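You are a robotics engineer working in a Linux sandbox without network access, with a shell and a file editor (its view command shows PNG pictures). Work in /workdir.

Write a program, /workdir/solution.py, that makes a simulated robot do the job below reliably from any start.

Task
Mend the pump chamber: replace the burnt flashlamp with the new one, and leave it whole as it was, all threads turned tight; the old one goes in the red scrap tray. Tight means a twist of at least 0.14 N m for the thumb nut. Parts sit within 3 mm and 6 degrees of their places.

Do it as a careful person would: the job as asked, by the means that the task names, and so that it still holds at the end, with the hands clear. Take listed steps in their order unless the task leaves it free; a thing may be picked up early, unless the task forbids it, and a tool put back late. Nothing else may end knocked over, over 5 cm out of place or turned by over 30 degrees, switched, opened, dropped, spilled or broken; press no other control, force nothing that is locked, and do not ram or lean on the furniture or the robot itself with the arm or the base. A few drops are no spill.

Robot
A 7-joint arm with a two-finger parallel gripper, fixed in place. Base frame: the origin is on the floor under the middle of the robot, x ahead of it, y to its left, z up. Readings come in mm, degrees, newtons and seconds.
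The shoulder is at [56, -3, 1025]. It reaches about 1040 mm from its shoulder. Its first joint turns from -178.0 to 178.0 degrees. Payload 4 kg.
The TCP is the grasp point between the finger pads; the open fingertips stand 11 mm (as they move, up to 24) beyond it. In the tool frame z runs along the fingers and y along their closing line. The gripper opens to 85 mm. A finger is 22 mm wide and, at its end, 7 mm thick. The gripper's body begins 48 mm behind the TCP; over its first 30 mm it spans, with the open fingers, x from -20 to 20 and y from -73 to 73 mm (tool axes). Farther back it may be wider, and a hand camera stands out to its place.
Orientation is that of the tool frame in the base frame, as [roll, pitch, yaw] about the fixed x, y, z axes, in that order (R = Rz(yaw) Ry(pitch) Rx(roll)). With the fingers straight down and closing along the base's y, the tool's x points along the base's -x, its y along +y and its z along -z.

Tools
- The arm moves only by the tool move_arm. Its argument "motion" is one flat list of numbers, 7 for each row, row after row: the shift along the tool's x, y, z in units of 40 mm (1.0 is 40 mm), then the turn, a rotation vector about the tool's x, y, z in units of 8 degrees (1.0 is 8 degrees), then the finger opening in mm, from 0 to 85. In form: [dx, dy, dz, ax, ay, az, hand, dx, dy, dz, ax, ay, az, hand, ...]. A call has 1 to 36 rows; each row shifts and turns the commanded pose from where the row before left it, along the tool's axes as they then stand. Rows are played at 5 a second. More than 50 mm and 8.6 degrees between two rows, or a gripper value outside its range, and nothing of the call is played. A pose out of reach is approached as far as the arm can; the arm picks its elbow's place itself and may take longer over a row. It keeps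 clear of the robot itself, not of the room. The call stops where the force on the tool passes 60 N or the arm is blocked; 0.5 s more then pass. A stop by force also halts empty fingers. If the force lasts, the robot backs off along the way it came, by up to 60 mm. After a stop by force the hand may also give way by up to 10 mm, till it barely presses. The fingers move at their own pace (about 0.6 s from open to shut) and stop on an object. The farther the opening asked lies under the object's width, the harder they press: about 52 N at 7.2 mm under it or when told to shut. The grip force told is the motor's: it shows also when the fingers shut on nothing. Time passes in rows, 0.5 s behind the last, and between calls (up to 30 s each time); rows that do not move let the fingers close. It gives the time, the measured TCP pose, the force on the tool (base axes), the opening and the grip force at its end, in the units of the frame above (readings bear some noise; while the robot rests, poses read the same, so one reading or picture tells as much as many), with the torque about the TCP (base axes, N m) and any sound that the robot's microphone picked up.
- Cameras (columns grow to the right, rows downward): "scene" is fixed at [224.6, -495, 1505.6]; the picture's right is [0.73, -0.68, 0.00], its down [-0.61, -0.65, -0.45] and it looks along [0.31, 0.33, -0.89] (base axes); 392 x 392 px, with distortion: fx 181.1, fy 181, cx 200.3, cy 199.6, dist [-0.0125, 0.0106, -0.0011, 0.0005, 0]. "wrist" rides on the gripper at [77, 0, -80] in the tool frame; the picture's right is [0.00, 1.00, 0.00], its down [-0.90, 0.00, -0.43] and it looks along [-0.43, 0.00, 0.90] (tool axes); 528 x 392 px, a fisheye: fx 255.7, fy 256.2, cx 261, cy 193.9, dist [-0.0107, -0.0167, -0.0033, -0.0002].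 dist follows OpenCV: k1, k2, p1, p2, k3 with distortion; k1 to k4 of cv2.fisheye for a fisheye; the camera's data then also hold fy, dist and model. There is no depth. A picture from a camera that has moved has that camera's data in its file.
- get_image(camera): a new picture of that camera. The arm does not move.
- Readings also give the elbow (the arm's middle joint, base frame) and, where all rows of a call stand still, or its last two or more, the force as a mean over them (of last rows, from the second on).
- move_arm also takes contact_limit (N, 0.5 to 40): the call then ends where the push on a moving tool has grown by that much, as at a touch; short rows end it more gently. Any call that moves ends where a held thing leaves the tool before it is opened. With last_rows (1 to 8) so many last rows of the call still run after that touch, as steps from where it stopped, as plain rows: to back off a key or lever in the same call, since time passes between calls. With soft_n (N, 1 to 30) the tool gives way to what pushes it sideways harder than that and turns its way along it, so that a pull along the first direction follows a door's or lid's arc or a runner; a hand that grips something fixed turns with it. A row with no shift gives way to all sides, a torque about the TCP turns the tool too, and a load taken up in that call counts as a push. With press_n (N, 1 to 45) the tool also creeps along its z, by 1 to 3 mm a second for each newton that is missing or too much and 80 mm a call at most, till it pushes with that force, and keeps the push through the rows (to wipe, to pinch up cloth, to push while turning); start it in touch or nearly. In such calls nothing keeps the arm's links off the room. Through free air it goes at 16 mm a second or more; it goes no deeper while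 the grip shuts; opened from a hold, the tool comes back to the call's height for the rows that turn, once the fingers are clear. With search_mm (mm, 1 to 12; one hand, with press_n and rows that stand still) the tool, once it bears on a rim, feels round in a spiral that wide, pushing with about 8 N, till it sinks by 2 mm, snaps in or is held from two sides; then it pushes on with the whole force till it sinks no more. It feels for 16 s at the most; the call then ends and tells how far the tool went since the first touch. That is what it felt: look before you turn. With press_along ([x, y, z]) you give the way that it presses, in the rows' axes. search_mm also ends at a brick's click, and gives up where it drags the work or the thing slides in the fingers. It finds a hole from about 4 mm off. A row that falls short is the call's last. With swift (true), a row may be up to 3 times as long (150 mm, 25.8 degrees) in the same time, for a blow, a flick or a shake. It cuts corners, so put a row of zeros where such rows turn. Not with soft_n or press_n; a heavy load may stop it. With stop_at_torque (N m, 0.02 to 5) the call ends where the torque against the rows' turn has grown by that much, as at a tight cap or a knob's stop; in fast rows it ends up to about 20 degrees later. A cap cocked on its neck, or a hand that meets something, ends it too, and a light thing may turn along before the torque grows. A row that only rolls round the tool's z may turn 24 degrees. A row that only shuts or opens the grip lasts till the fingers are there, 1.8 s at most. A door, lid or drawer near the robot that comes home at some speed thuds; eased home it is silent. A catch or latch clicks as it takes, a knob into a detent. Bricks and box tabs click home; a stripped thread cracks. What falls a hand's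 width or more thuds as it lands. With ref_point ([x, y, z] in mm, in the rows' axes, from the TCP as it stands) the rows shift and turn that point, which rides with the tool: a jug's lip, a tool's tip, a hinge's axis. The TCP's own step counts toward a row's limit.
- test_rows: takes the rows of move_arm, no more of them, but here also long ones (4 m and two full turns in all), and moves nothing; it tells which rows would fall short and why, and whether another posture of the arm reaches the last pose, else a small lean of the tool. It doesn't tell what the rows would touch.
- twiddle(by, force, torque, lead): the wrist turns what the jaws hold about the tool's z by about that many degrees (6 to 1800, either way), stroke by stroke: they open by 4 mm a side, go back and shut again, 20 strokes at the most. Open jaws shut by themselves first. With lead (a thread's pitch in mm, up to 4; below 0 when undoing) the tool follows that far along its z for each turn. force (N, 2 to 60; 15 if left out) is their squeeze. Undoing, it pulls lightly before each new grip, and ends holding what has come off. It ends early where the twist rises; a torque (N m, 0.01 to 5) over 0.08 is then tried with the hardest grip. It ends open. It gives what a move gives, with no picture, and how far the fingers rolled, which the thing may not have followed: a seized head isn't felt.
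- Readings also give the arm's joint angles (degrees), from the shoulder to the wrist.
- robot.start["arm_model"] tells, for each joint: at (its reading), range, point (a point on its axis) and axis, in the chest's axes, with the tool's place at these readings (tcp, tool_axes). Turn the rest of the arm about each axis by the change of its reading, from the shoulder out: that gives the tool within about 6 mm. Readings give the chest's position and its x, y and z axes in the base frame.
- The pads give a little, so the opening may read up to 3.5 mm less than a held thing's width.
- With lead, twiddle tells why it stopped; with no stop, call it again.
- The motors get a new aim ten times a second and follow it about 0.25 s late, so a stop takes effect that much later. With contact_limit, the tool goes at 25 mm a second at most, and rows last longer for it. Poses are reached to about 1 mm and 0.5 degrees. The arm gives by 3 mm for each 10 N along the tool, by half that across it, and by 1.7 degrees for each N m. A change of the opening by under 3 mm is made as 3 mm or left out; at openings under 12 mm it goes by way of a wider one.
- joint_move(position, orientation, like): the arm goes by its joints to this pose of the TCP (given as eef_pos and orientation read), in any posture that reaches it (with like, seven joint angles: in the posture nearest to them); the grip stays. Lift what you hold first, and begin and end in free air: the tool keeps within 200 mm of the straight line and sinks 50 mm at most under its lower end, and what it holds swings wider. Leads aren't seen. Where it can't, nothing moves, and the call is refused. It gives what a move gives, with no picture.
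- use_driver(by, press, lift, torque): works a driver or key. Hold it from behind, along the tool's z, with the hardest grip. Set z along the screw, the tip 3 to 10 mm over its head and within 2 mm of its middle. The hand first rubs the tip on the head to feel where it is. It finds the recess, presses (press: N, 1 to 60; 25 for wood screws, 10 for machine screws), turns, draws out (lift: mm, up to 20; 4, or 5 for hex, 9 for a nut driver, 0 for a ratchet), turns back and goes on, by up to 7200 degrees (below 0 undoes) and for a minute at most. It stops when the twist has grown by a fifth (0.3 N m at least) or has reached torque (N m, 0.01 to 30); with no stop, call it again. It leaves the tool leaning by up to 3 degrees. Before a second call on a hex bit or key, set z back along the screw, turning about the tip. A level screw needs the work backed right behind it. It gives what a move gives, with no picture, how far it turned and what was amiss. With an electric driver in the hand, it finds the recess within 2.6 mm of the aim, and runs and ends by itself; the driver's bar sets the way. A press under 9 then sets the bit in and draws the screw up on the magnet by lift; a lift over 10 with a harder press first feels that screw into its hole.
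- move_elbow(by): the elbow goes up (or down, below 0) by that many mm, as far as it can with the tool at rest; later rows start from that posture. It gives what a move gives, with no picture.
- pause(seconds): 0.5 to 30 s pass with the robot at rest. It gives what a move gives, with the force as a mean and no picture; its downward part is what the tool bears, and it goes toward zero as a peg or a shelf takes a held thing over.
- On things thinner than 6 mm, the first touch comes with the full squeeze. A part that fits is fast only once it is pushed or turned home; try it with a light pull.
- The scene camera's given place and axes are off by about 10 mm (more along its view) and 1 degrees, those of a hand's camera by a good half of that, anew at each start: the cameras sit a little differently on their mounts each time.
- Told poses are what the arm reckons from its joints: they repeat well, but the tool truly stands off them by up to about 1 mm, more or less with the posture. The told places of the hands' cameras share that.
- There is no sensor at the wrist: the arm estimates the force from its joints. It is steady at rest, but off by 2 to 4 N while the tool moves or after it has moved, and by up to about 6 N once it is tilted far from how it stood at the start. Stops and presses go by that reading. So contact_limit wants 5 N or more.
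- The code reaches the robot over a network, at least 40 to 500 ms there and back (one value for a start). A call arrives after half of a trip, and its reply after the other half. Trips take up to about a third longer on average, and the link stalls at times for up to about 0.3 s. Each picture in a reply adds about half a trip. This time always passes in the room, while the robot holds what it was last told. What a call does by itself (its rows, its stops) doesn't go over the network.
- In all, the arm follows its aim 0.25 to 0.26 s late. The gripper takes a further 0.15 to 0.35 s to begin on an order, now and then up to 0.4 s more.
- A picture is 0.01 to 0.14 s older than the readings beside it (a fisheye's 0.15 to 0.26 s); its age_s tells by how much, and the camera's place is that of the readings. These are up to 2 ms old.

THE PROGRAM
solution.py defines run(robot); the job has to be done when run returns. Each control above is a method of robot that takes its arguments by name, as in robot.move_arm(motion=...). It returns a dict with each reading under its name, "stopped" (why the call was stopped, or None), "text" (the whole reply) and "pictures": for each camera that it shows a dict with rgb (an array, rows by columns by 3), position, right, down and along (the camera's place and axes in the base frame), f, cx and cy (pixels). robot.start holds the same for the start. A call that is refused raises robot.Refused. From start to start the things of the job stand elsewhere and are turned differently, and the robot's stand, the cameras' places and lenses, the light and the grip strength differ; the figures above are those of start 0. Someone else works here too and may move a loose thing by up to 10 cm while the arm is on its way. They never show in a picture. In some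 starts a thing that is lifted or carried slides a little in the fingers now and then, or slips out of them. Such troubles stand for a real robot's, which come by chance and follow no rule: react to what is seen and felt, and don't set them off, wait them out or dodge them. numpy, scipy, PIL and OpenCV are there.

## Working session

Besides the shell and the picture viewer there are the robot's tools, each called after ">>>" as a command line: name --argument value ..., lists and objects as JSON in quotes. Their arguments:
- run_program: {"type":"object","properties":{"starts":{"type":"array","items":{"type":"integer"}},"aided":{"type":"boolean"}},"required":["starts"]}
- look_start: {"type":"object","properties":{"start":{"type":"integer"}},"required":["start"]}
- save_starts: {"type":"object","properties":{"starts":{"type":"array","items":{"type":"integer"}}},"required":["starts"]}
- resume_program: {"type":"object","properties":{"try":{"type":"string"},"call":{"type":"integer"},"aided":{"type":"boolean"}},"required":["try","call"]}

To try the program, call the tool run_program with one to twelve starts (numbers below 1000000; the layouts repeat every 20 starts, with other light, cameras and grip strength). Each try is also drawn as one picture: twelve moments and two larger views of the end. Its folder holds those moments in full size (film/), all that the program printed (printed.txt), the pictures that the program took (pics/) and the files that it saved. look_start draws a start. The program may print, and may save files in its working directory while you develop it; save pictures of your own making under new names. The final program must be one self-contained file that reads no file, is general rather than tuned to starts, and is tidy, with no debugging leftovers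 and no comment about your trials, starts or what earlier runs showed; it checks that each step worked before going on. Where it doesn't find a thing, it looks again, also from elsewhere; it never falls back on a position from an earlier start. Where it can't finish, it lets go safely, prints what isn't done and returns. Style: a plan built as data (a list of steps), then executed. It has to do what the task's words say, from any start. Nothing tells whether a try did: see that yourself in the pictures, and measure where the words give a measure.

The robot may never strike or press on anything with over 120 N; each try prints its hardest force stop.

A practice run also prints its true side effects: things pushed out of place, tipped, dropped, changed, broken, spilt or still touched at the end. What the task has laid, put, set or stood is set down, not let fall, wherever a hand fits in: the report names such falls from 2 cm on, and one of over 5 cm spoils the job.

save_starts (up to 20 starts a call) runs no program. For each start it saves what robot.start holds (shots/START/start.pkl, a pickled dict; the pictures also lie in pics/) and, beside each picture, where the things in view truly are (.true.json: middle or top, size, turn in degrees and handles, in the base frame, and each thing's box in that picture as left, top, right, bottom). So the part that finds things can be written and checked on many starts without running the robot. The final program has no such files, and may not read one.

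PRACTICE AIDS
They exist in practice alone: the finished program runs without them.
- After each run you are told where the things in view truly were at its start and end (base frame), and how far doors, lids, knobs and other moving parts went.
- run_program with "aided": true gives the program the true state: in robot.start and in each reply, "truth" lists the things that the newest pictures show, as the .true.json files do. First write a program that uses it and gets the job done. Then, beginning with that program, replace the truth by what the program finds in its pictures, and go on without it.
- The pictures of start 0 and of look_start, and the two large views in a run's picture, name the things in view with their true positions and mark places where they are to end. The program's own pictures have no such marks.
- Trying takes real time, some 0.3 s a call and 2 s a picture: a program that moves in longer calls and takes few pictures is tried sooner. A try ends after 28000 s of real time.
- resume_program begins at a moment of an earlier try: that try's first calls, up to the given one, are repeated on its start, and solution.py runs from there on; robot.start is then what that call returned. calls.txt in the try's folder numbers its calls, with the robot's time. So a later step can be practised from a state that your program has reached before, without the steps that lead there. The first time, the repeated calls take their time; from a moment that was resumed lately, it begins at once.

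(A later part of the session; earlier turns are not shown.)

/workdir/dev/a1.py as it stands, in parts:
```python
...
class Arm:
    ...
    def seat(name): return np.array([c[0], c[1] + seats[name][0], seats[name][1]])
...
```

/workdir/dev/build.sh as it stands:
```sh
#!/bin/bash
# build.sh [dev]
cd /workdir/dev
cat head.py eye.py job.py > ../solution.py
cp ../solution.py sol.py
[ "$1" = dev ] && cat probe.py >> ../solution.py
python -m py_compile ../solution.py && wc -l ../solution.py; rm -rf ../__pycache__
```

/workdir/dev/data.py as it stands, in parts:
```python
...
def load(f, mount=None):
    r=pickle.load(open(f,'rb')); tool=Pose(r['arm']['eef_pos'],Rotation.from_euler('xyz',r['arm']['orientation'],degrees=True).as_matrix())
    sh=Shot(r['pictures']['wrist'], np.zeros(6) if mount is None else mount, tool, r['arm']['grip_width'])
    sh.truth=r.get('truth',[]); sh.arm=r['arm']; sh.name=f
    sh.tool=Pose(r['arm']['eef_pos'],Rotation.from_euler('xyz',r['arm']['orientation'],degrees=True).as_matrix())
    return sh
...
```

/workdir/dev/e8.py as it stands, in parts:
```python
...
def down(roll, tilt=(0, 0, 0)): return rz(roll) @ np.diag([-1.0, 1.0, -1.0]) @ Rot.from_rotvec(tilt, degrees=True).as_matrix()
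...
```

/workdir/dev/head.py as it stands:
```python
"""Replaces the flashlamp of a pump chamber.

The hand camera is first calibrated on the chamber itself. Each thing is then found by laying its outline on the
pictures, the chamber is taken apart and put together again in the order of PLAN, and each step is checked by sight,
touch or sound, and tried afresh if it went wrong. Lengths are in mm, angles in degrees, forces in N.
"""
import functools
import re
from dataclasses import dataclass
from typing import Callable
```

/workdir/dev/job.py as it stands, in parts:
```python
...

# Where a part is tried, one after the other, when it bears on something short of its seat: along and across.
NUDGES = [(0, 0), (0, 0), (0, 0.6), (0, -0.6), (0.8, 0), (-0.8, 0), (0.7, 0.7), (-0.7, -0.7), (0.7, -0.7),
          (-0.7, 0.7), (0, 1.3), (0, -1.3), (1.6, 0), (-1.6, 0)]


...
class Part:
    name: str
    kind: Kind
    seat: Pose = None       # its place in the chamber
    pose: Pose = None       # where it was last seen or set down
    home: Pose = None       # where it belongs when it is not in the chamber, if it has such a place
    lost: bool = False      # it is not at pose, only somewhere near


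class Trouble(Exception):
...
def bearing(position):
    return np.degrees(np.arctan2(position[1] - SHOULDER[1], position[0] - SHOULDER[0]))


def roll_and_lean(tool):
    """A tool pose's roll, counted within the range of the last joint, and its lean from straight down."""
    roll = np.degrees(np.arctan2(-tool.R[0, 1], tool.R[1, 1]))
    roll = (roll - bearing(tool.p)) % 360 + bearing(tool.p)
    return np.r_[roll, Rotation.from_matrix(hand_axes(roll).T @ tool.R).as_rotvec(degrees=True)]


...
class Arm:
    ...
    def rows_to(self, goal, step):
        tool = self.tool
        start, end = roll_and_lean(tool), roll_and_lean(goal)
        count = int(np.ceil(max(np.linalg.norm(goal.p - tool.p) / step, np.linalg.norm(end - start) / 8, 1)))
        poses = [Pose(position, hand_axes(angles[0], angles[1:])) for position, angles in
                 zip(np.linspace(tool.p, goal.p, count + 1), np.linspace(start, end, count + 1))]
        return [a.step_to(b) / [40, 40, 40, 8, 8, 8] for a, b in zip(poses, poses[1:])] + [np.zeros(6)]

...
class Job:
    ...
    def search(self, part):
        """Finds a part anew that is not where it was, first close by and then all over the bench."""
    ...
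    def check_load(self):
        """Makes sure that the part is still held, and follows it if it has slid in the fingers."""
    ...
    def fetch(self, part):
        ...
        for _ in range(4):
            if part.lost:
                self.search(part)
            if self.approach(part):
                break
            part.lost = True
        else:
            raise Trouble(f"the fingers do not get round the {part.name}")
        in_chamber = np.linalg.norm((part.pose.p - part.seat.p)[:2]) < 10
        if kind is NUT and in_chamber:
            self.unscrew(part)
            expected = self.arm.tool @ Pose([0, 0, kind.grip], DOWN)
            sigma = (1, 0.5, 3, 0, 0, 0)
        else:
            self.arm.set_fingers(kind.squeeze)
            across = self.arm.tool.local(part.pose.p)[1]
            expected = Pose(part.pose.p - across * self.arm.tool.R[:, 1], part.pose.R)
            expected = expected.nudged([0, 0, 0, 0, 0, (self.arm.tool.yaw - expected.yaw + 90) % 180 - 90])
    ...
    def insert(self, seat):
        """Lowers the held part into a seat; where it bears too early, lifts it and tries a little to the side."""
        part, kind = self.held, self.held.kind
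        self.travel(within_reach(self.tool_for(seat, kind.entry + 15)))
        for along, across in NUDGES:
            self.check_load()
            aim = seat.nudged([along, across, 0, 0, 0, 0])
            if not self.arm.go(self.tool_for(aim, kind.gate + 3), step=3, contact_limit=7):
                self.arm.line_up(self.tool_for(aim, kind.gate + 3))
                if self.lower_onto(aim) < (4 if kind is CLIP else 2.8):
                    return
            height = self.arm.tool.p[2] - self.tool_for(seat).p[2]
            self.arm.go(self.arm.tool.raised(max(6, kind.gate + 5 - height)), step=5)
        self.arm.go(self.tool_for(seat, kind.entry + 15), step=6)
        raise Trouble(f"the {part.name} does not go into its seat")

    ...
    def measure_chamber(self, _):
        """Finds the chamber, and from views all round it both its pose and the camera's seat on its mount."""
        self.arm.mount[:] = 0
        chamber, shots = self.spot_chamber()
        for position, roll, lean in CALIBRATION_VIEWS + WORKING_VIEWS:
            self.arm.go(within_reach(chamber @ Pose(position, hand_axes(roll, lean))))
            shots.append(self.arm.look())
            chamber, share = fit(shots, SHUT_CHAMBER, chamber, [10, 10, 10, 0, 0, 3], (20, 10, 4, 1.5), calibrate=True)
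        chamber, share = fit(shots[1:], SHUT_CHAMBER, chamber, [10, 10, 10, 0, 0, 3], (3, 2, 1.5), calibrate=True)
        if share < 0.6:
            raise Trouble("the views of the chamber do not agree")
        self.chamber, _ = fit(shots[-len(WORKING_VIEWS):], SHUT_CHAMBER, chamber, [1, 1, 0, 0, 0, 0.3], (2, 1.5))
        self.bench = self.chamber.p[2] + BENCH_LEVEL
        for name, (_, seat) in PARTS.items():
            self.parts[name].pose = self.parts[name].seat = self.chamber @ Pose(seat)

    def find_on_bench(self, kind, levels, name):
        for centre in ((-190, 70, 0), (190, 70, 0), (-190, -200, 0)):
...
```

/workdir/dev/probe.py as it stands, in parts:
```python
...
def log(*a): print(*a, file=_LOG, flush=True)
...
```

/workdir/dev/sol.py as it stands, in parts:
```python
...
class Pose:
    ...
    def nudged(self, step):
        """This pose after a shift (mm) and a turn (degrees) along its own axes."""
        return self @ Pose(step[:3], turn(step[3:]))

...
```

```bash
cd /workdir && python - <<'EOF'
import pickle,glob,os
for d,rng in (('013_start60',range(14,22)),('013_start62',range(17,27)),('013_start69',list(range(17,27))+list(range(78,100,3)))):
    for f in sorted(glob.glob(f'runs/{d}/*.pkl')):
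        if int(os.path.basename(f)[:3]) in rng:
            a=pickle.load(open(f,'rb'))['arm']; print(d[-2:],os.path.basename(f)[:44].ljust(44),a['eef_pos'],a['orientation'][2],a['joint angles'])
EOF
```

```text
60 014_find_tray_find_tray-find_on_bench-find-v [442.3, -284.5, 1150.6] -36.3 [-27.2, 4.1, 10.6, 88.4, -1.2, 62.6, 1.6]
60 015_find_new_lamp-newlamp_find_new_lamp-find [431.6, -67.6, 1151.1] -10.5 [-14.4, -9.2, -3.1, 100.7, -0.9, 63.4, 1.0]
60 016_find_new_lamp-newlamp_find_new_lamp-find [442.4, -284.5, 1150.1] -36.4 [-26.0, 4.1, 11.8, 88.4, -1.4, 62.7, 1.6]
60 017_take_off-rightnut_take_off-fetch-approac [561.8, -108.3, 1066.5] -90.2 [-2.2, 28.6, 18.2, 65.6, -8.6, 87.2, -71.4]
60 018_take_off-rightnut_take_off-fetch-approac [560.7, -109.0, 1031.9] -90.1 [-2.0, 29.1, 18.0, 71.3, -8.7, 81.0, -70.8]
60 019_take_off-rightnut_take_off-fetch-approac [560.8, -109.1, 1000.7] -90.1 [-1.9, 30.0, 17.8, 75.5, -9.1, 75.9, -70.4]
60 020_take_off-rightnut_take_off-fetch.pkl     [561.2, -109.3, 1014.0] 179.6 [-36.7, 35.6, -44.9, 72.9, 24.6, 80.5, 173.3]
62 017_take_off-rightnut_take_off-fetch-approac [610.4, -209.5, 1066.8] -90.1 [-15.1, 41.3, 16.3, 42.9, -10.7, 97.0, -64.0]
62 018_take_off-rightnut_take_off-fetch-approac [609.6, -210.5, 1033.1] -90.0 [-14.5, 40.8, 16.2, 50.0, -10.5, 90.3, -63.2]
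62 019_take_off-rightnut_take_off-fetch-approac [610.3, -210.6, 1001.7] -90.0 [-14.1, 41.4, 16.1, 54.8, -10.6, 85.1, -62.8]
62 020_take_off-rightnut_take_off-fetch.pkl     [609.8, -209.7, 1014.1] 149.6 [-32.8, 43.1, -29.4, 53.3, 20.2, 87.0, 159.1]
62 021_take_off-rightnut_take_off-set_aside-set [563.4, -285.5, 985.2] -90.3 [-20.3, 40.0, 19.7, 61.1, -12.7, 80.6, -52.6]
62 022_take_off-rightnut_take_off-set_aside-con [563.2, -286.0, 962.9] -89.7 [-21.9, 41.6, 18.7, 61.9, -14.2, 79.5, -50.7]
62 023_take_off-leftnut_take_off-fetch-approach [611.3, -11.5, 1066.1] -90.1 [7.4, 34.5, 18.5, 55.8, -10.3, 91.1, -82.3]
62 024_take_off-leftnut_take_off-fetch-approach [610.0, -12.3, 1031.5] -90.2 [7.7, 34.8, 18.3, 61.6, -10.4, 85.3, -81.8]
62 025_take_off-leftnut_take_off-fetch-approach [610.9, -12.2, 1002.3] -90.2 [7.9, 35.6, 18.1, 65.6, -10.6, 80.5, -81.4]
62 026_take_off-leftnut_take_off-fetch.pkl      [610.5, -12.4, 1015.2] -179.3 [-20.4, 40.0, -39.8, 62.7, 23.8, 84.8, 166.4]
69 017_take_off-rightnut_take_off-fetch-approac [654.9, -206.9, 1065.8] -90.3 [-15.1, 50.6, 20.5, 24.5, -16.4, 105.8, -66.6]
69 018_take_off-rightnut_take_off-fetch-approac [659.7, -209.1, 1031.0] -89.8 [-14.0, 50.6, 20.5, 31.3, -15.7, 99.6, -65.1]
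69 019_take_off-rightnut_take_off-fetch-approac [659.8, -209.9, 1001.4] -89.8 [-13.1, 50.1, 20.4, 38.1, -15.3, 93.5, -64.2]
69 020_take_off-rightnut_take_off-fetch.pkl     [659.7, -209.8, 1011.4] 149.4 [-26.2, 50.9, -23.7, 36.3, 18.0, 94.3, 161.8]
69 021_take_off-rightnut_take_off-set_aside-set [578.4, -253.7, 980.6] -90.2 [-16.6, 40.1, 20.2, 61.7, -13.1, 80.2, -55.6]
69 022_take_off-rightnut_take_off-set_aside-con [579.9, -254.0, 961.1] -90.2 [-16.5, 41.0, 20.1, 63.7, -13.4, 77.4, -55.3]
69 023_take_off-leftnut_take_off-fetch-approach [659.9, -10.5, 1065.3] -89.8 [5.2, 43.5, 19.3, 39.1, -13.3, 98.8, -82.8]
69 024_take_off-leftnut_take_off-fetch-approach [660.0, -11.7, 1031.6] -89.8 [6.0, 43.1, 19.2, 46.4, -13.0, 92.2, -82.0]
69 025_take_off-leftnut_take_off-fetch-approach [659.7, -10.7, 1000.1] -90.3 [6.7, 43.3, 19.2, 51.9, -13.0, 86.6, -82.0]
69 026_take_off-leftnut_take_off-fetch.pkl      [660.5, -11.9, 1012.1] 169.8 [-13.1, 45.8, -32.1, 49.3, 22.8, 89.3, 159.2]
69 078_put_on-leftclip_put_on-fetch-approach-co [575.0, -180.6, 999.7] -90.5 [-9.8, 34.8, 17.9, 67.5, -10.0, 79.3, -63.9]
69 081_put_on-leftclip_put_on-fetch.pkl         [575.3, -181.7, 935.9] -90.5 [-9.9, 37.4, 17.4, 74.9, -11.1, 69.2, -62.6]
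69 084_put_on-leftclip_put_on-is_seated.pkl     [660.3, -44.7, 1024.7] -90.2 [2.2, 43.1, 17.2, 47.2, -11.7, 90.8, -79.9]
69 087_put_on-hood_put_on-fetch-approach-confir [579.4, -109.4, 944.6] -90.3 [-1.9, 35.1, 17.5, 77.5, -10.5, 69.2, -70.1]
69 090_put_on-hood_put_on-insert-check_load.pkl [660.7, -109.7, 980.4] -90.3 [-3.4, 45.1, 17.6, 51.7, -12.6, 84.5, -73.0]
69 093_put_on-cover_put_on-fetch-approach-confi [502.7, -108.8, 985.9] -89.5 [-1.0, 23.1, 18.6, 89.6, -7.6, 68.4, -68.5]
69 096_put_on-cover_put_on-insert-check_load.pk [660.2, -110.1, 1053.4] -90.0 [-5.0, 45.5, 18.2, 37.3, -13.2, 98.6, -74.0]
69 099_put_on-leftnut_put_on-fetch-approach-con [600.4, -293.2, 957.5] -90.2 [-21.4, 46.6, 17.9, 53.1, -13.2, 82.0, -54.4]
```

```bash
cd /workdir/dev && python - <<'EOF'
s=open('job.py').read()
def rep(a,b):
    global s
    assert s.count(a)==1,(s.count(a),a)
    s=s.replace(a,b)
rep('''def roll_and_lean(tool):
    """A tool pose's roll, counted within the range of the last joint, and its lean from straight down."""
    roll = np.degrees(np.arctan2(-tool.R[0, 1], tool.R[1, 1]))
    roll = (roll - bearing(tool.p)) % 360 + bearing(tool.p)
''','''def roll_and_lean(tool, near):
    """A tool pose's roll, counted within half a turn of near, and its lean from straight down."""
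    roll = (np.degrees(np.arctan2(-tool.R[0, 1], tool.R[1, 1])) - near + 180) % 360 + near - 180
''')
rep('''        tool = self.tool
        start, end = roll_and_lean(tool), roll_and_lean(goal)
''','''        """The rows of a straight move. A large roll goes the way that keeps the last joint within its range."""
        tool = self.tool
        start = roll_and_lean(tool, 180 + bearing(tool.p) + self.reply["joint angles"][6])
        end = roll_and_lean(goal, start[0])
        if abs(end[0] - start[0]) > 20:
            end = roll_and_lean(goal, 180 + bearing(goal.p))
''')
rep('''# Where a part is tried, one after the other, when it bears on something short of its seat: along and across.
NUDGES = [(0, 0), (0, 0), (0, 0.6), (0, -0.6), (0.8, 0), (-0.8, 0), (0.7, 0.7), (-0.7, -0.7), (0.7, -0.7),
          (-0.7, 0.7), (0, 1.3), (0, -1.3), (1.6, 0), (-1.6, 0)]
''','''# Where a part is tried when it bears on something short of its seat: the way its fit is closest, and the other way.
NUDGES = [(0, 0), (0, 0), (0.6, 0), (-0.6, 0), (0, 0.9), (0, -0.9), (1.2, 0), (-1.2, 0), (0.7, 0.9), (-0.7, -0.9),
          (0.7, -0.9), (-0.7, 0.9), (1.8, 0), (-1.8, 0), (0, 1.8), (0, -1.8)]
''')
rep('''        for along, across in NUDGES:
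            self.check_load()
            aim = seat.nudged([along, across, 0, 0, 0, 0])
''','''        for nudge in NUDGES:
            self.check_load()
            aim = seat @ Pose([*(nudge if kind.round_about == 0 else nudge[::-1]), 0])
''')
rep('''    lost: bool = False      # it is not at pose, only somewhere near
''','''    lost: bool = False      # it is not at pose, only somewhere near
    handled: bool = False   # it has been in the fingers
''')
rep('''        in_chamber = np.linalg.norm((part.pose.p - part.seat.p)[:2]) < 10
''','''        if not part.handled and np.linalg.norm(part.pose.p - part.seat.p) < 3:
            part.seat.p[:2] = part.pose.p[:2]       # the seat as the camera sees it from the gripping pose
        part.handled, in_chamber = True, np.linalg.norm((part.pose.p - part.seat.p)[:2]) < 10
''')
rep('''            self.parts[name].pose = self.parts[name].seat = self.chamber @ Pose(seat)
''','''            self.parts[name].pose = self.parts[name].seat = self.chamber @ Pose(seat)
        self.parts["new lamp"].seat = self.parts["burnt lamp"].seat
''')
open('job.py','w').write(s)
EOF
./build.sh dev; cat > sm.sh <<'EOF'
#!/bin/bash
# summary of a run number
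for d in /workdir/runs/$1_start*; do
  echo "## ${d##*/} $(grep -c '^  pic' $d/log.txt) pics; $(tail -1 $d/log.txt | cut -c1-80)"
  grep -E "TOUCH put_on" $d/log.txt | sed 's/put_on-//' | awk '{if($2!=p){printf "%s%s:", (p?" | ":"   "), $2; p=$2}; printf " %s", $4} END{print ""}'
  grep -E "TROUBLE|CRASH" $d/log.txt | cut -c1-140 | uniq -c
  grep -E "^  fit .*search" $d/log.txt | awk '{print $2}' | sed 's/.search.*//' | uniq | tr '\n' ' ' | sed 's/^/   searches: /'; echo
done
EOF
chmod +x sm.sh
```

```text
1108 ../solution.py
```

>>> run_program --starts '[60,62,64,65,70,72,73,75,76,78]' --aided true

```text
start 60: the program ran to its end; ended at 1315 s after 360 calls; force stops 0; side effects: none; picture: runs/014_start60/film.png
truly, at the start (base frame, mm): new flashlamp middle [416.0, -298.0, 926.0], turned -89.0 degrees; chamber cover middle [560.0, -10.0, 950.0], turned -90.0 degrees; thumb nut middle [560.0, 89.0, 984.0], turned -90.0 degrees; thumb nut middle [560.0, -109.0, 984.0], turned -90.0 degrees; red scrap tray top [541.0, -300.0, 904.0], turned -69.0 degrees; lamp rest middle [416.0, -298.0, 914.0], turned -89.0 degrees; scrap tray middle [541.0, -300.0, 911.0], turned -69.0 degrees; long steel post middle [670.0, -190.0, 952.0], turned -90.0 degrees
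truly, at the end (base frame, mm): chamber cover middle [560.0, -10.0, 950.0], turned -90.0 degrees; thumb nut middle [560.0, 89.0, 984.0], turned -10.0 degrees; thumb nut middle [560.0, -109.0, 984.0], turned -20.0 degrees; burnt flashlamp middle [540.0, -299.0, 910.0], turned -69.0 degrees; red scrap tray top [541.0, -300.0, 904.0], turned -69.0 degrees; lamp rest middle [416.0, -298.0, 914.0], turned -89.0 degrees; laser safety glasses middle [722.0, -30.0, 925.0], turned -80.0 degrees; long steel post middle [670.0, -190.0, 952.0], turned -90.0 degrees; scrap tray middle [541.0, -300.0, 911.0], turned -69.0 degrees
truly, parts that move: laser power knob turns from 0 (shut) to 270 (open) degrees: 135 at the start, 135 to 135 on the way, 135 at the end; laser switch turns from 0 (shut) to 90 (open) degrees: 0 at the start, 0 to 0 on the way, 0 at the end; post holder thumbscrew turns from 0 (shut) to 360 (open) degrees: 0 at the start, 0 to 0 on the way, 0 at the end
The flashlamp is replaced, the chamber is whole and the burnt lamp lies in the scrap tray.

start 62: the program ran to its end; ended at 934 s after 369 calls; force stops 0; side effects: none; picture: runs/014_start62/film.png
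truly, at the start (base frame, mm): new flashlamp middle [603.0, -370.0, 926.0], turned -115.0 degrees; chamber cover middle [610.0, -110.0, 950.0], turned -90.0 degrees; thumb nut middle [610.0, -11.0, 984.0], turned -90.0 degrees; thumb nut middle [610.0, -209.0, 984.0], turned -90.0 degrees; red scrap tray top [502.0, -106.0, 905.0], turned 73.0 degrees; scrap tray middle [502.0, -106.0, 912.0], turned 73.0 degrees
truly, at the end (base frame, mm): new flashlamp middle [610.0, -110.0, 950.0], turned -90.0 degrees; reflector hood middle [525.0, -324.0, 920.0], turned -90.0 degrees; chamber cover middle [452.0, -331.0, 925.0], turned -90.0 degrees; contact clip middle [470.0, -466.0, 914.0], turned -90.0 degrees; thumb nut middle [510.0, -255.0, 911.0], turned 91.0 degrees; contact clip middle [433.0, -25.0, 915.0], turned -87.0 degrees; thumb nut middle [565.0, -285.0, 910.0], turned 92.0 degrees; burnt flashlamp middle [503.0, -106.0, 911.0], turned -107.0 degrees; red scrap tray top [502.0, -106.0, 905.0], turned 73.0 degrees; scrap tray middle [502.0, -106.0, 912.0], turned 73.0 degrees; laser safety glasses middle [772.0, -130.0, 925.0], turned -80.0 degrees; lamp rest middle [603.0, -370.0, 914.0], turned -115.0 degrees; long steel post middle [720.0, -290.0, 952.0], turned -90.0 degrees
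truly, parts that move: laser power knob turns from 0 (shut) to 270 (open) degrees: 135 at the start, 135 to 135 on the way, 135 at the end; laser switch turns from 0 (shut) to 90 (open) degrees: 0 at the start, 0 to 0 on the way, 0 at the end; filter wheel turns from 0 (shut) to 270 (open) degrees: 0 at the start, 0 to 0 on the way, 0 at the end; post holder thumbscrew turns from 0 (shut) to 360 (open) degrees: 0 at the start, 0 to 0 on the way, 0 at the end
Stopped, as the right clip is nowhere to be seen. Not done: snap on the right clip; snap on the left clip; put on the hood; put on the cover; screw the left nut tight; screw the right nut tight; see that the burnt lamp is still in the tray; take the hand away

start 64: the program ran to its end; ended at 1226 s after 618 calls; force stops 0; side effects: none; picture: runs/014_start64/film.png
truly, at the start (base frame, mm): new flashlamp middle [473.0, -331.0, 926.0], turned -100.0 degrees; chamber cover middle [610.0, -10.0, 950.0], turned -90.0 degrees; thumb nut middle [610.0, 89.0, 984.0], turned -90.0 degrees; thumb nut middle [610.0, -109.0, 984.0], turned -90.0 degrees; red scrap tray top [632.0, -306.0, 904.0], turned -96.0 degrees
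truly, at the end (base frame, mm): new flashlamp middle [610.0, -10.0, 950.0], turned -90.0 degrees; reflector hood middle [529.0, -9.0, 921.0], turned -90.0 degrees; chamber cover middle [454.0, -10.0, 925.0], turned -90.0 degrees; contact clip middle [513.0, -147.0, 910.0], turned 90.0 degrees; thumb nut middle [550.0, -224.0, 910.0], turned 90.0 degrees; contact clip middle [610.0, -75.0, 954.0], turned -90.0 degrees; thumb nut middle [554.0, -184.0, 910.0], turned 88.0 degrees; burnt flashlamp middle [632.0, -305.0, 910.0], turned -96.0 degrees; red scrap tray top [632.0, -306.0, 904.0], turned -96.0 degrees; laser safety glasses middle [772.0, -30.0, 925.0], turned -80.0 degrees; lamp rest middle [474.0, -331.0, 914.0], turned -100.0 degrees; long steel post middle [720.0, -190.0, 952.0], turned -90.0 degrees; scrap tray middle [632.0, -306.0, 911.0], turned -96.0 degrees
truly, parts that move: laser power knob turns from 0 (shut) to 270 (open) degrees: 135 at the start, 135 to 135 on the way, 135 at the end; laser switch turns from 0 (shut) to 90 (open) degrees: 0 at the start, 0 to 0 on the way, 0 at the end; filter wheel turns from 0 (shut) to 270 (open) degrees: 0 at the start, 0 to 0 on the way, 0 at the end; post holder thumbscrew turns from 0 (shut) to 360 (open) degrees: 0 at the start, 0 to 0 on the way, 0 at the end
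Stopped, as the left clip is nowhere to be seen. Not done: snap on the left clip; put on the hood; put on the cover; screw the left nut tight; screw the right nut tight; see that the burnt lamp is still in the tray; take the hand away

start 65: the program ran to its end; ended at 1251 s after 372 calls; force stops 0; side effects: none; picture: runs/014_start65/film.png
truly, at the start (base frame, mm): new flashlamp middle [549.0, -338.0, 926.0], turned -92.0 degrees; chamber cover middle [660.0, -60.0, 950.0], turned -90.0 degrees; thumb nut middle [660.0, 39.0, 984.0], turned -90.0 degrees; thumb nut middle [660.0, -159.0, 984.0], turned -90.0 degrees; red scrap tray top [682.0, -372.0, 904.0], turned -76.0 degrees
truly, at the end (base frame, mm): chamber cover middle [661.0, -60.0, 950.0], turned -90.0 degrees; thumb nut middle [660.0, 39.0, 984.0], turned 82.0 degrees; thumb nut middle [660.0, -159.0, 984.0], turned 70.0 degrees; burnt flashlamp middle [678.0, -371.0, 910.0], turned -77.0 degrees; red scrap tray top [682.0, -372.0, 904.0], turned -76.0 degrees; lamp rest middle [549.0, -338.0, 914.0], turned -92.0 degrees; laser safety glasses middle [822.0, -80.0, 925.0], turned -80.0 degrees; long steel post middle [770.0, -240.0, 952.0], turned -90.0 degrees
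truly, parts that move: laser power knob turns from 0 (shut) to 270 (open) degrees: 135 at the start, 135 to 135 on the way, 135 at the end; laser switch turns from 0 (shut) to 90 (open) degrees: 0 at the start, 0 to 0 on the way, 0 at the end; filter wheel turns from 0 (shut) to 270 (open) degrees: 0 at the start, 0 to 0 on the way, 0 at the end; post holder thumbscrew turns from 0 (shut) to 360 (open) degrees: 0 at the start, 0 to 0 on the way, 0 at the end; polariser lever turns from 0 (shut) to 90 (open) degrees: 0 at the start, 0 to 0 on the way, 0 at the end
The flashlamp is replaced, the chamber is whole and the burnt lamp lies in the scrap tray.

start 70: the program ran to its end; ended at 1641 s after 399 calls; force stops 0; side effects: none; picture: runs/014_start70/film.png
truly, at the start (base frame, mm): new flashlamp middle [484.0, -289.0, 926.0], turned -65.0 degrees; chamber cover middle [560.0, -10.0, 950.0], turned -90.0 degrees; thumb nut middle [560.0, 89.0, 984.0], turned -90.0 degrees; thumb nut middle [560.0, -109.0, 984.0], turned -90.0 degrees; red scrap tray top [432.0, -18.0, 905.0], turned -91.0 degrees; lamp rest middle [484.0, -289.0, 914.0], turned -65.0 degrees; scrap tray middle [432.0, -18.0, 912.0], turned -91.0 degrees
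truly, at the end (base frame, mm): chamber cover middle [560.0, -10.0, 950.0], turned -90.0 degrees; thumb nut middle [560.0, 89.0, 984.0], turned -19.0 degrees; thumb nut middle [560.0, -109.0, 984.0], turned -16.0 degrees; burnt flashlamp middle [433.0, -19.0, 911.0], turned -90.0 degrees; red scrap tray top [432.0, -18.0, 905.0], turned -91.0 degrees; scrap tray middle [432.0, -18.0, 912.0], turned -91.0 degrees; lamp rest middle [484.0, -289.0, 914.0], turned -65.0 degrees; laser safety glasses middle [722.0, -30.0, 925.0], turned -80.0 degrees; long steel post middle [670.0, -190.0, 952.0], turned -90.0 degrees
truly, parts that move: laser power knob turns from 0 (shut) to 270 (open) degrees: 135 at the start, 135 to 135 on the way, 135 at the end; laser switch turns from 0 (shut) to 90 (open) degrees: 0 at the start, 0 to 0 on the way, 0 at the end; filter wheel turns from 0 (shut) to 270 (open) degrees: 0 at the start, 0 to 0 on the way, 0 at the end; post holder thumbscrew turns from 0 (shut) to 360 (open) degrees: 0 at the start, 0 to 0 on the way, 0 at the end
The flashlamp is replaced, the chamber is whole and the burnt lamp lies in the scrap tray.

start 72: the program ran to its end; ended at 1156 s after 498 calls; force stops 0; side effects: none; picture: runs/014_start72/film.png
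truly, at the start (base frame, mm): new flashlamp middle [533.0, -176.0, 926.0], turned -84.0 degrees; chamber cover middle [660.0, 90.0, 950.0], turned -90.0 degrees; thumb nut middle [660.0, 189.0, 984.0], turned -90.0 degrees; thumb nut middle [660.0, -9.0, 984.0], turned -90.0 degrees; red scrap tray top [671.0, -185.0, 904.0], turned -91.0 degrees; lamp rest middle [533.0, -176.0, 914.0], turned -84.0 degrees; scrap tray middle [671.0, -185.0, 911.0], turned -91.0 degrees; long steel post middle [770.0, -90.0, 952.0], turned -90.0 degrees
truly, at the end (base frame, mm): new flashlamp middle [661.0, 90.0, 950.0], turned -90.0 degrees; reflector hood middle [660.0, 90.0, 946.0], turned -90.0 degrees; chamber cover middle [487.0, 93.0, 925.0], turned -89.0 degrees; contact clip middle [660.0, 155.0, 954.0], turned -90.0 degrees; thumb nut middle [587.0, -87.0, 910.0], turned 89.0 degrees; contact clip middle [660.0, 25.0, 954.0], turned -90.0 degrees; thumb nut middle [578.0, -54.0, 911.0], turned 90.0 degrees; burnt flashlamp middle [671.0, -184.0, 910.0], turned -90.0 degrees; red scrap tray top [671.0, -185.0, 904.0], turned -91.0 degrees; lamp rest middle [533.0, -176.0, 914.0], turned -84.0 degrees; laser safety glasses middle [822.0, 70.0, 925.0], turned -80.0 degrees; long steel post middle [770.0, -90.0, 952.0], turned -90.0 degrees; scrap tray middle [671.0, -185.0, 911.0], turned -91.0 degrees
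truly, parts that move: laser power knob turns from 0 (shut) to 270 (open) degrees: 135 at the start, 135 to 135 on the way, 135 at the end; laser switch turns from 0 (shut) to 90 (open) degrees: 0 at the start, 0 to 0 on the way, 0 at the end; post holder thumbscrew turns from 0 (shut) to 360 (open) degrees: 0 at the start, 0 to 0 on the way, 0 at the end
Stopped, as the cover is nowhere to be seen. Not done: put on the cover; screw the left nut tight; screw the right nut tight; see that the burnt lamp is still in the tray; take the hand away

start 73: the program ran to its end; ended at 1338 s after 394 calls; force stops 0; side effects: none; picture: runs/014_start73/film.png
truly, at the start (base frame, mm): new flashlamp middle [419.0, -366.0, 926.0], turned -95.0 degrees; chamber cover middle [560.0, -110.0, 950.0], turned -90.0 degrees; thumb nut middle [560.0, -209.0, 984.0], turned -90.0 degrees; red scrap tray top [588.0, -405.0, 904.0], turned -91.0 degrees; lamp rest middle [419.0, -366.0, 914.0], turned -95.0 degrees; long steel post middle [670.0, -290.0, 952.0], turned -90.0 degrees
truly, at the end (base frame, mm): chamber cover middle [561.0, -110.0, 950.0], turned -90.0 degrees; thumb nut middle [560.0, -11.0, 984.0], turned 73.0 degrees; thumb nut middle [560.0, -209.0, 984.0], turned 81.0 degrees; burnt flashlamp middle [589.0, -404.0, 910.0], turned -91.0 degrees; red scrap tray top [588.0, -405.0, 904.0], turned -91.0 degrees; lamp rest middle [419.0, -366.0, 914.0], turned -95.0 degrees; laser safety glasses middle [722.0, -130.0, 925.0], turned -80.0 degrees; long steel post middle [670.0, -290.0, 952.0], turned -90.0 degrees
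truly, parts that move: laser power knob turns from 0 (shut) to 270 (open) degrees: 135 at the start, 135 to 135 on the way, 135 at the end; laser switch turns from 0 (shut) to 90 (open) degrees: 0 at the start, 0 to 0 on the way, 0 at the end; filter wheel turns from 0 (shut) to 270 (open) degrees: 0 at the start, 0 to 0 on the way, 0 at the end; post holder thumbscrew turns from 0 (shut) to 360 (open) degrees: 0 at the start, 0 to 0 on the way, 0 at the end
The flashlamp is replaced, the chamber is whole and the burnt lamp lies in the scrap tray.

start 75: the program ran to its end; ended at 1528 s after 371 calls; force stops 0; side effects: none; picture: runs/014_start75/film.png
truly, at the start (base frame, mm): new flashlamp middle [320.0, -201.0, 926.0], turned -86.0 degrees; chamber cover middle [460.0, 90.0, 950.0], turned -90.0 degrees; thumb nut middle [460.0, 189.0, 984.0], turned -90.0 degrees; thumb nut middle [460.0, -9.0, 984.0], turned -90.0 degrees; red scrap tray top [483.0, -202.0, 904.0], turned 81.0 degrees; laser safety glasses middle [622.0, 70.0, 925.0], turned -80.0 degrees
truly, at the end (base frame, mm): chamber cover middle [460.0, 90.0, 950.0], turned -90.0 degrees; thumb nut middle [460.0, 189.0, 984.0], turned 81.0 degrees; thumb nut middle [460.0, -9.0, 984.0], turned 60.0 degrees; burnt flashlamp middle [483.0, -201.0, 910.0], turned -99.0 degrees; red scrap tray top [483.0, -202.0, 904.0], turned 81.0 degrees; laser safety glasses middle [622.0, 70.0, 925.0], turned -80.0 degrees; lamp rest middle [321.0, -200.0, 914.0], turned -86.0 degrees; long steel post middle [570.0, -90.0, 952.0], turned -90.0 degrees; scrap tray middle [483.0, -202.0, 911.0], turned 81.0 degrees
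truly, parts that move: laser power knob turns from 0 (shut) to 270 (open) degrees: 135 at the start, 135 to 135 on the way, 135 at the end; laser switch turns from 0 (shut) to 90 (open) degrees: 0 at the start, 0 to 0 on the way, 0 at the end; filter wheel turns from 0 (shut) to 270 (open) degrees: 0 at the start, 0 to 0 on the way, 0 at the end; post holder thumbscrew turns from 0 (shut) to 360 (open) degrees: 0 at the start, 0 to 0 on the way, 0 at the end
The flashlamp is replaced, the chamber is whole and the burnt lamp lies in the scrap tray.

start 76: the program ran to its end; ended at 1311 s after 364 calls; force stops 0; side effects: none; picture: runs/014_start76/film.png
truly, at the start (base frame, mm): new flashlamp middle [398.0, -240.0, 926.0], turned -87.0 degrees; chamber cover middle [510.0, 40.0, 950.0], turned -90.0 degrees; thumb nut middle [510.0, -59.0, 984.0], turned -90.0 degrees; red scrap tray top [536.0, -236.0, 904.0], turned -101.0 degrees
truly, at the end (base frame, mm): chamber cover middle [510.0, 40.0, 950.0], turned -90.0 degrees; thumb nut middle [510.0, 139.0, 984.0], turned 78.0 degrees; thumb nut middle [510.0, -59.0, 984.0], turned 75.0 degrees; burnt flashlamp middle [535.0, -236.0, 910.0], turned -101.0 degrees; red scrap tray top [536.0, -236.0, 904.0], turned -101.0 degrees; lamp rest middle [398.0, -240.0, 914.0], turned -87.0 degrees; laser safety glasses middle [672.0, 20.0, 925.0], turned -80.0 degrees; long steel post middle [620.0, -140.0, 952.0], turned -90.0 degrees; scrap tray middle [536.0, -236.0, 911.0], turned -101.0 degrees
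truly, parts that move: laser power knob turns from 0 (shut) to 270 (open) degrees: 135 at the start, 135 to 135 on the way, 135 at the end; laser switch turns from 0 (shut) to 90 (open) degrees: 0 at the start, 0 to 0 on the way, 0 at the end; filter wheel turns from 0 (shut) to 270 (open) degrees: 0 at the start, 0 to 0 on the way, 0 at the end; post holder thumbscrew turns from 0 (shut) to 360 (open) degrees: 0 at the start, 0 to 0 on the way, 0 at the end
The flashlamp is replaced, the chamber is whole and the burnt lamp lies in the scrap tray.

start 78: the program ran to its end; ended at 1656 s after 399 calls; force stops 0; side effects: none; picture: runs/014_start78/film.png
truly, at the start (base frame, mm): new flashlamp middle [484.0, -381.0, 926.0], turned -67.0 degrees; chamber cover middle [610.0, -60.0, 950.0], turned -90.0 degrees; thumb nut middle [610.0, 39.0, 984.0], turned -90.0 degrees; thumb nut middle [610.0, -159.0, 984.0], turned -90.0 degrees; red scrap tray top [643.0, -335.0, 904.0], turned -93.0 degrees
truly, at the end (base frame, mm): chamber cover middle [611.0, -61.0, 950.0], turned -90.0 degrees; thumb nut middle [610.0, 39.0, 984.0], turned 68.0 degrees; thumb nut middle [610.0, -159.0, 984.0], turned 51.0 degrees; burnt flashlamp middle [646.0, -335.0, 910.0], turned -93.0 degrees; red scrap tray top [643.0, -335.0, 904.0], turned -93.0 degrees; laser safety glasses middle [772.0, -80.0, 925.0], turned -80.0 degrees; lamp rest middle [484.0, -381.0, 914.0], turned -67.0 degrees; long steel post middle [720.0, -240.0, 952.0], turned -90.0 degrees; scrap tray middle [643.0, -335.0, 911.0], turned -93.0 degrees
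truly, parts that move: laser power knob turns from 0 (shut) to 270 (open) degrees: 135 at the start, 135 to 135 on the way, 135 at the end; laser switch turns from 0 (shut) to 90 (open) degrees: 0 at the start, 0 to 0 on the way, 0 at the end; filter wheel turns from 0 (shut) to 270 (open) degrees: 0 at the start, 0 to 0 on the way, 0 at the end; post holder thumbscrew turns from 0 (shut) to 360 (open) degrees: 0 at the start, 0 to 0 on the way, 0 at the end
The flashlamp is replaced, the chamber is whole and the burnt lamp lies in the scrap tray.
```

```bash
cd /workdir && dev/sm.sh 014
```

```text
## 014_start60 107 pics; END
   newlamp: -0.4 | rightclip: 1.0 | leftclip: 10.9 1.0 | hood: -0.0 | cover: -0.7 | leftnut: 0.2 | rightnut: -0.3
   searches: in_tray 
## 014_start62 145 pics; END
   newlamp: -1.1
      6 !!! TROUBLE put_on-rightclip the right clip is nowhere to be seen
   searches: fetch 
## 014_start64 190 pics; END
   newlamp: -0.3 | rightclip: 1.1 | leftclip: 6.8 7.5 7.6 7.3 7.7 7.0 7.1 6.6 6.6 6.8 6.6 7.4 7.0 6.9 7.6 6.6 -1.6
      1 !!! TROUBLE put_on-leftclip it slipped out of the fingers
      3 !!! TROUBLE put_on-leftclip the fingers do not get round the left clip
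      1 !!! TROUBLE put_on-leftclip the left clip does not go into its seat
      1 !!! TROUBLE put_on-leftclip the left clip is nowhere to be seen
   searches: fetch set_aside 
## 014_start65 107 pics; END
   newlamp: -0.0 | rightclip: 1.1 | leftclip: 10.8 1.1 | hood: 0.2 | cover: -0.0 | leftnut: 0.4 | rightnut: -0.2
   searches: in_tray 
## 014_start70 113 pics; END
   newlamp: -0.1 | rightclip: 9.7 9.8 10.2 10.2 0.4 | leftclip: 0.5 | hood: -0.1 | cover: -0.4 | leftnut: -1.4 | rightnut: 0.3
   searches: in_tray 
## 014_start72 166 pics; END
   newlamp: 3.9 3.8 3.8 3.7 3.8 3.5 3.8 3.7 3.6 3.9 3.6 3.7 -0.6 | rightclip: 11.3 11.5 11.4 11.2 11.1 1.3 | leftclip: 11.0 1.2 | hood: 0.7
      1 !!! TROUBLE put_on-cover it slipped out of the fingers
      5 !!! TROUBLE put_on-cover the cover is nowhere to be seen
   searches: fetch 
## 014_start73 110 pics; END
   newlamp: -0.4 | rightclip: 10.1 10.2 10.0 9.3 0.0 | leftclip: 1.0 | hood: 0.6 | cover: 0.4 | leftnut: 0.5 | rightnut: -0.6
   searches: in_tray 
## 014_start75 106 pics; END
   newlamp: -0.0 | rightclip: 1.3 | leftclip: 0.7 | hood: 0.3 | cover: -0.5 | leftnut: -0.9 | rightnut: 0.1
   searches: in_tray 
## 014_start76 106 pics; END
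   newlamp: -0.3 | rightclip: 1.2 | leftclip: 1.3 | hood: 0.2 | cover: -0.5 | leftnut: -1.9 | rightnut: 0.3
   searches: in_tray 
## 014_start78 111 pics; END
   newlamp: -0.1 | rightclip: 10.1 14.3 9.9 9.2 -0.2 | leftclip: 0.8 | hood: 4.6 0.1 | cover: -0.2 | leftnut: -0.4 | rightnut: 0.1
   searches: in_tray 
```

```bash
cd /workdir; ls; ls runs | tail -30; wc -l dev/*.py; cat dev/build.sh; cat dev/sm.sh
```

```text
all_scene.png
all_wrist.png
dev
m.png
m2.png
pics
runs
shots
solution.py
start0
010_start31
010_start32
011_start40
011_start41
011_start42
011_start43
011_start44
011_start45
011_start46
011_start47
011_start48
011_start49
011_start50
011_start51
012_start40
012_start41
012_start45
013_start60
013_start62
013_start69
014_start60
014_start62
014_start64
014_start65
014_start70
014_start72
014_start73
014_start75
014_start76
014_start78
   199 dev/a1.py
    62 dev/base.py
    49 dev/data.py
    18 dev/e1.py
    14 dev/e2.py
    35 dev/e3.py
    28 dev/e4.py
    39 dev/e5.py
    27 dev/e6.py
    20 dev/e7.py
    95 dev/e8.py
   318 dev/eye.py
    11 dev/head.py
   722 dev/job.py
    17 dev/mont.py
    57 dev/probe.py
  1051 dev/sol.py
    18 dev/t1.py
    23 dev/t2.py
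    43 dev/t3.py
    30 dev/t4.py
    20 dev/t5.py
    26 dev/t6.py
    22 dev/t7.py
    26 dev/t8.py
   325 dev/vis.py
  3295 total
#!/bin/bash
# build.sh [dev]
cd /workdir/dev
cat head.py eye.py job.py > ../solution.py
cp ../solution.py sol.py
[ "$1" = dev ] && cat probe.py >> ../solution.py
python -m py_compile ../solution.py && wc -l ../solution.py; rm -rf ../__pycache__
#!/bin/bash
# summary of a run number
for d in /workdir/runs/$1_start*; do
  echo "## ${d##*/} $(grep -c '^  pic' $d/log.txt) pics; $(tail -1 $d/log.txt | cut -c1-80)"
  grep -E "TOUCH put_on" $d/log.txt | sed 's/put_on-//' | awk '{if($2!=p){printf "%s%s:", (p?" | ":"   "), $2; p=$2}; printf " %s", $4} END{print ""}'
  grep -E "TROUBLE|CRASH" $d/log.txt | cut -c1-140 | uniq -c
  grep -E "^  fit .*search" $d/log.txt | awk '{print $2}' | sed 's/.search.*//' | uniq | tr '\n' ' ' | sed 's/^/   searches: /'; echo
done
```

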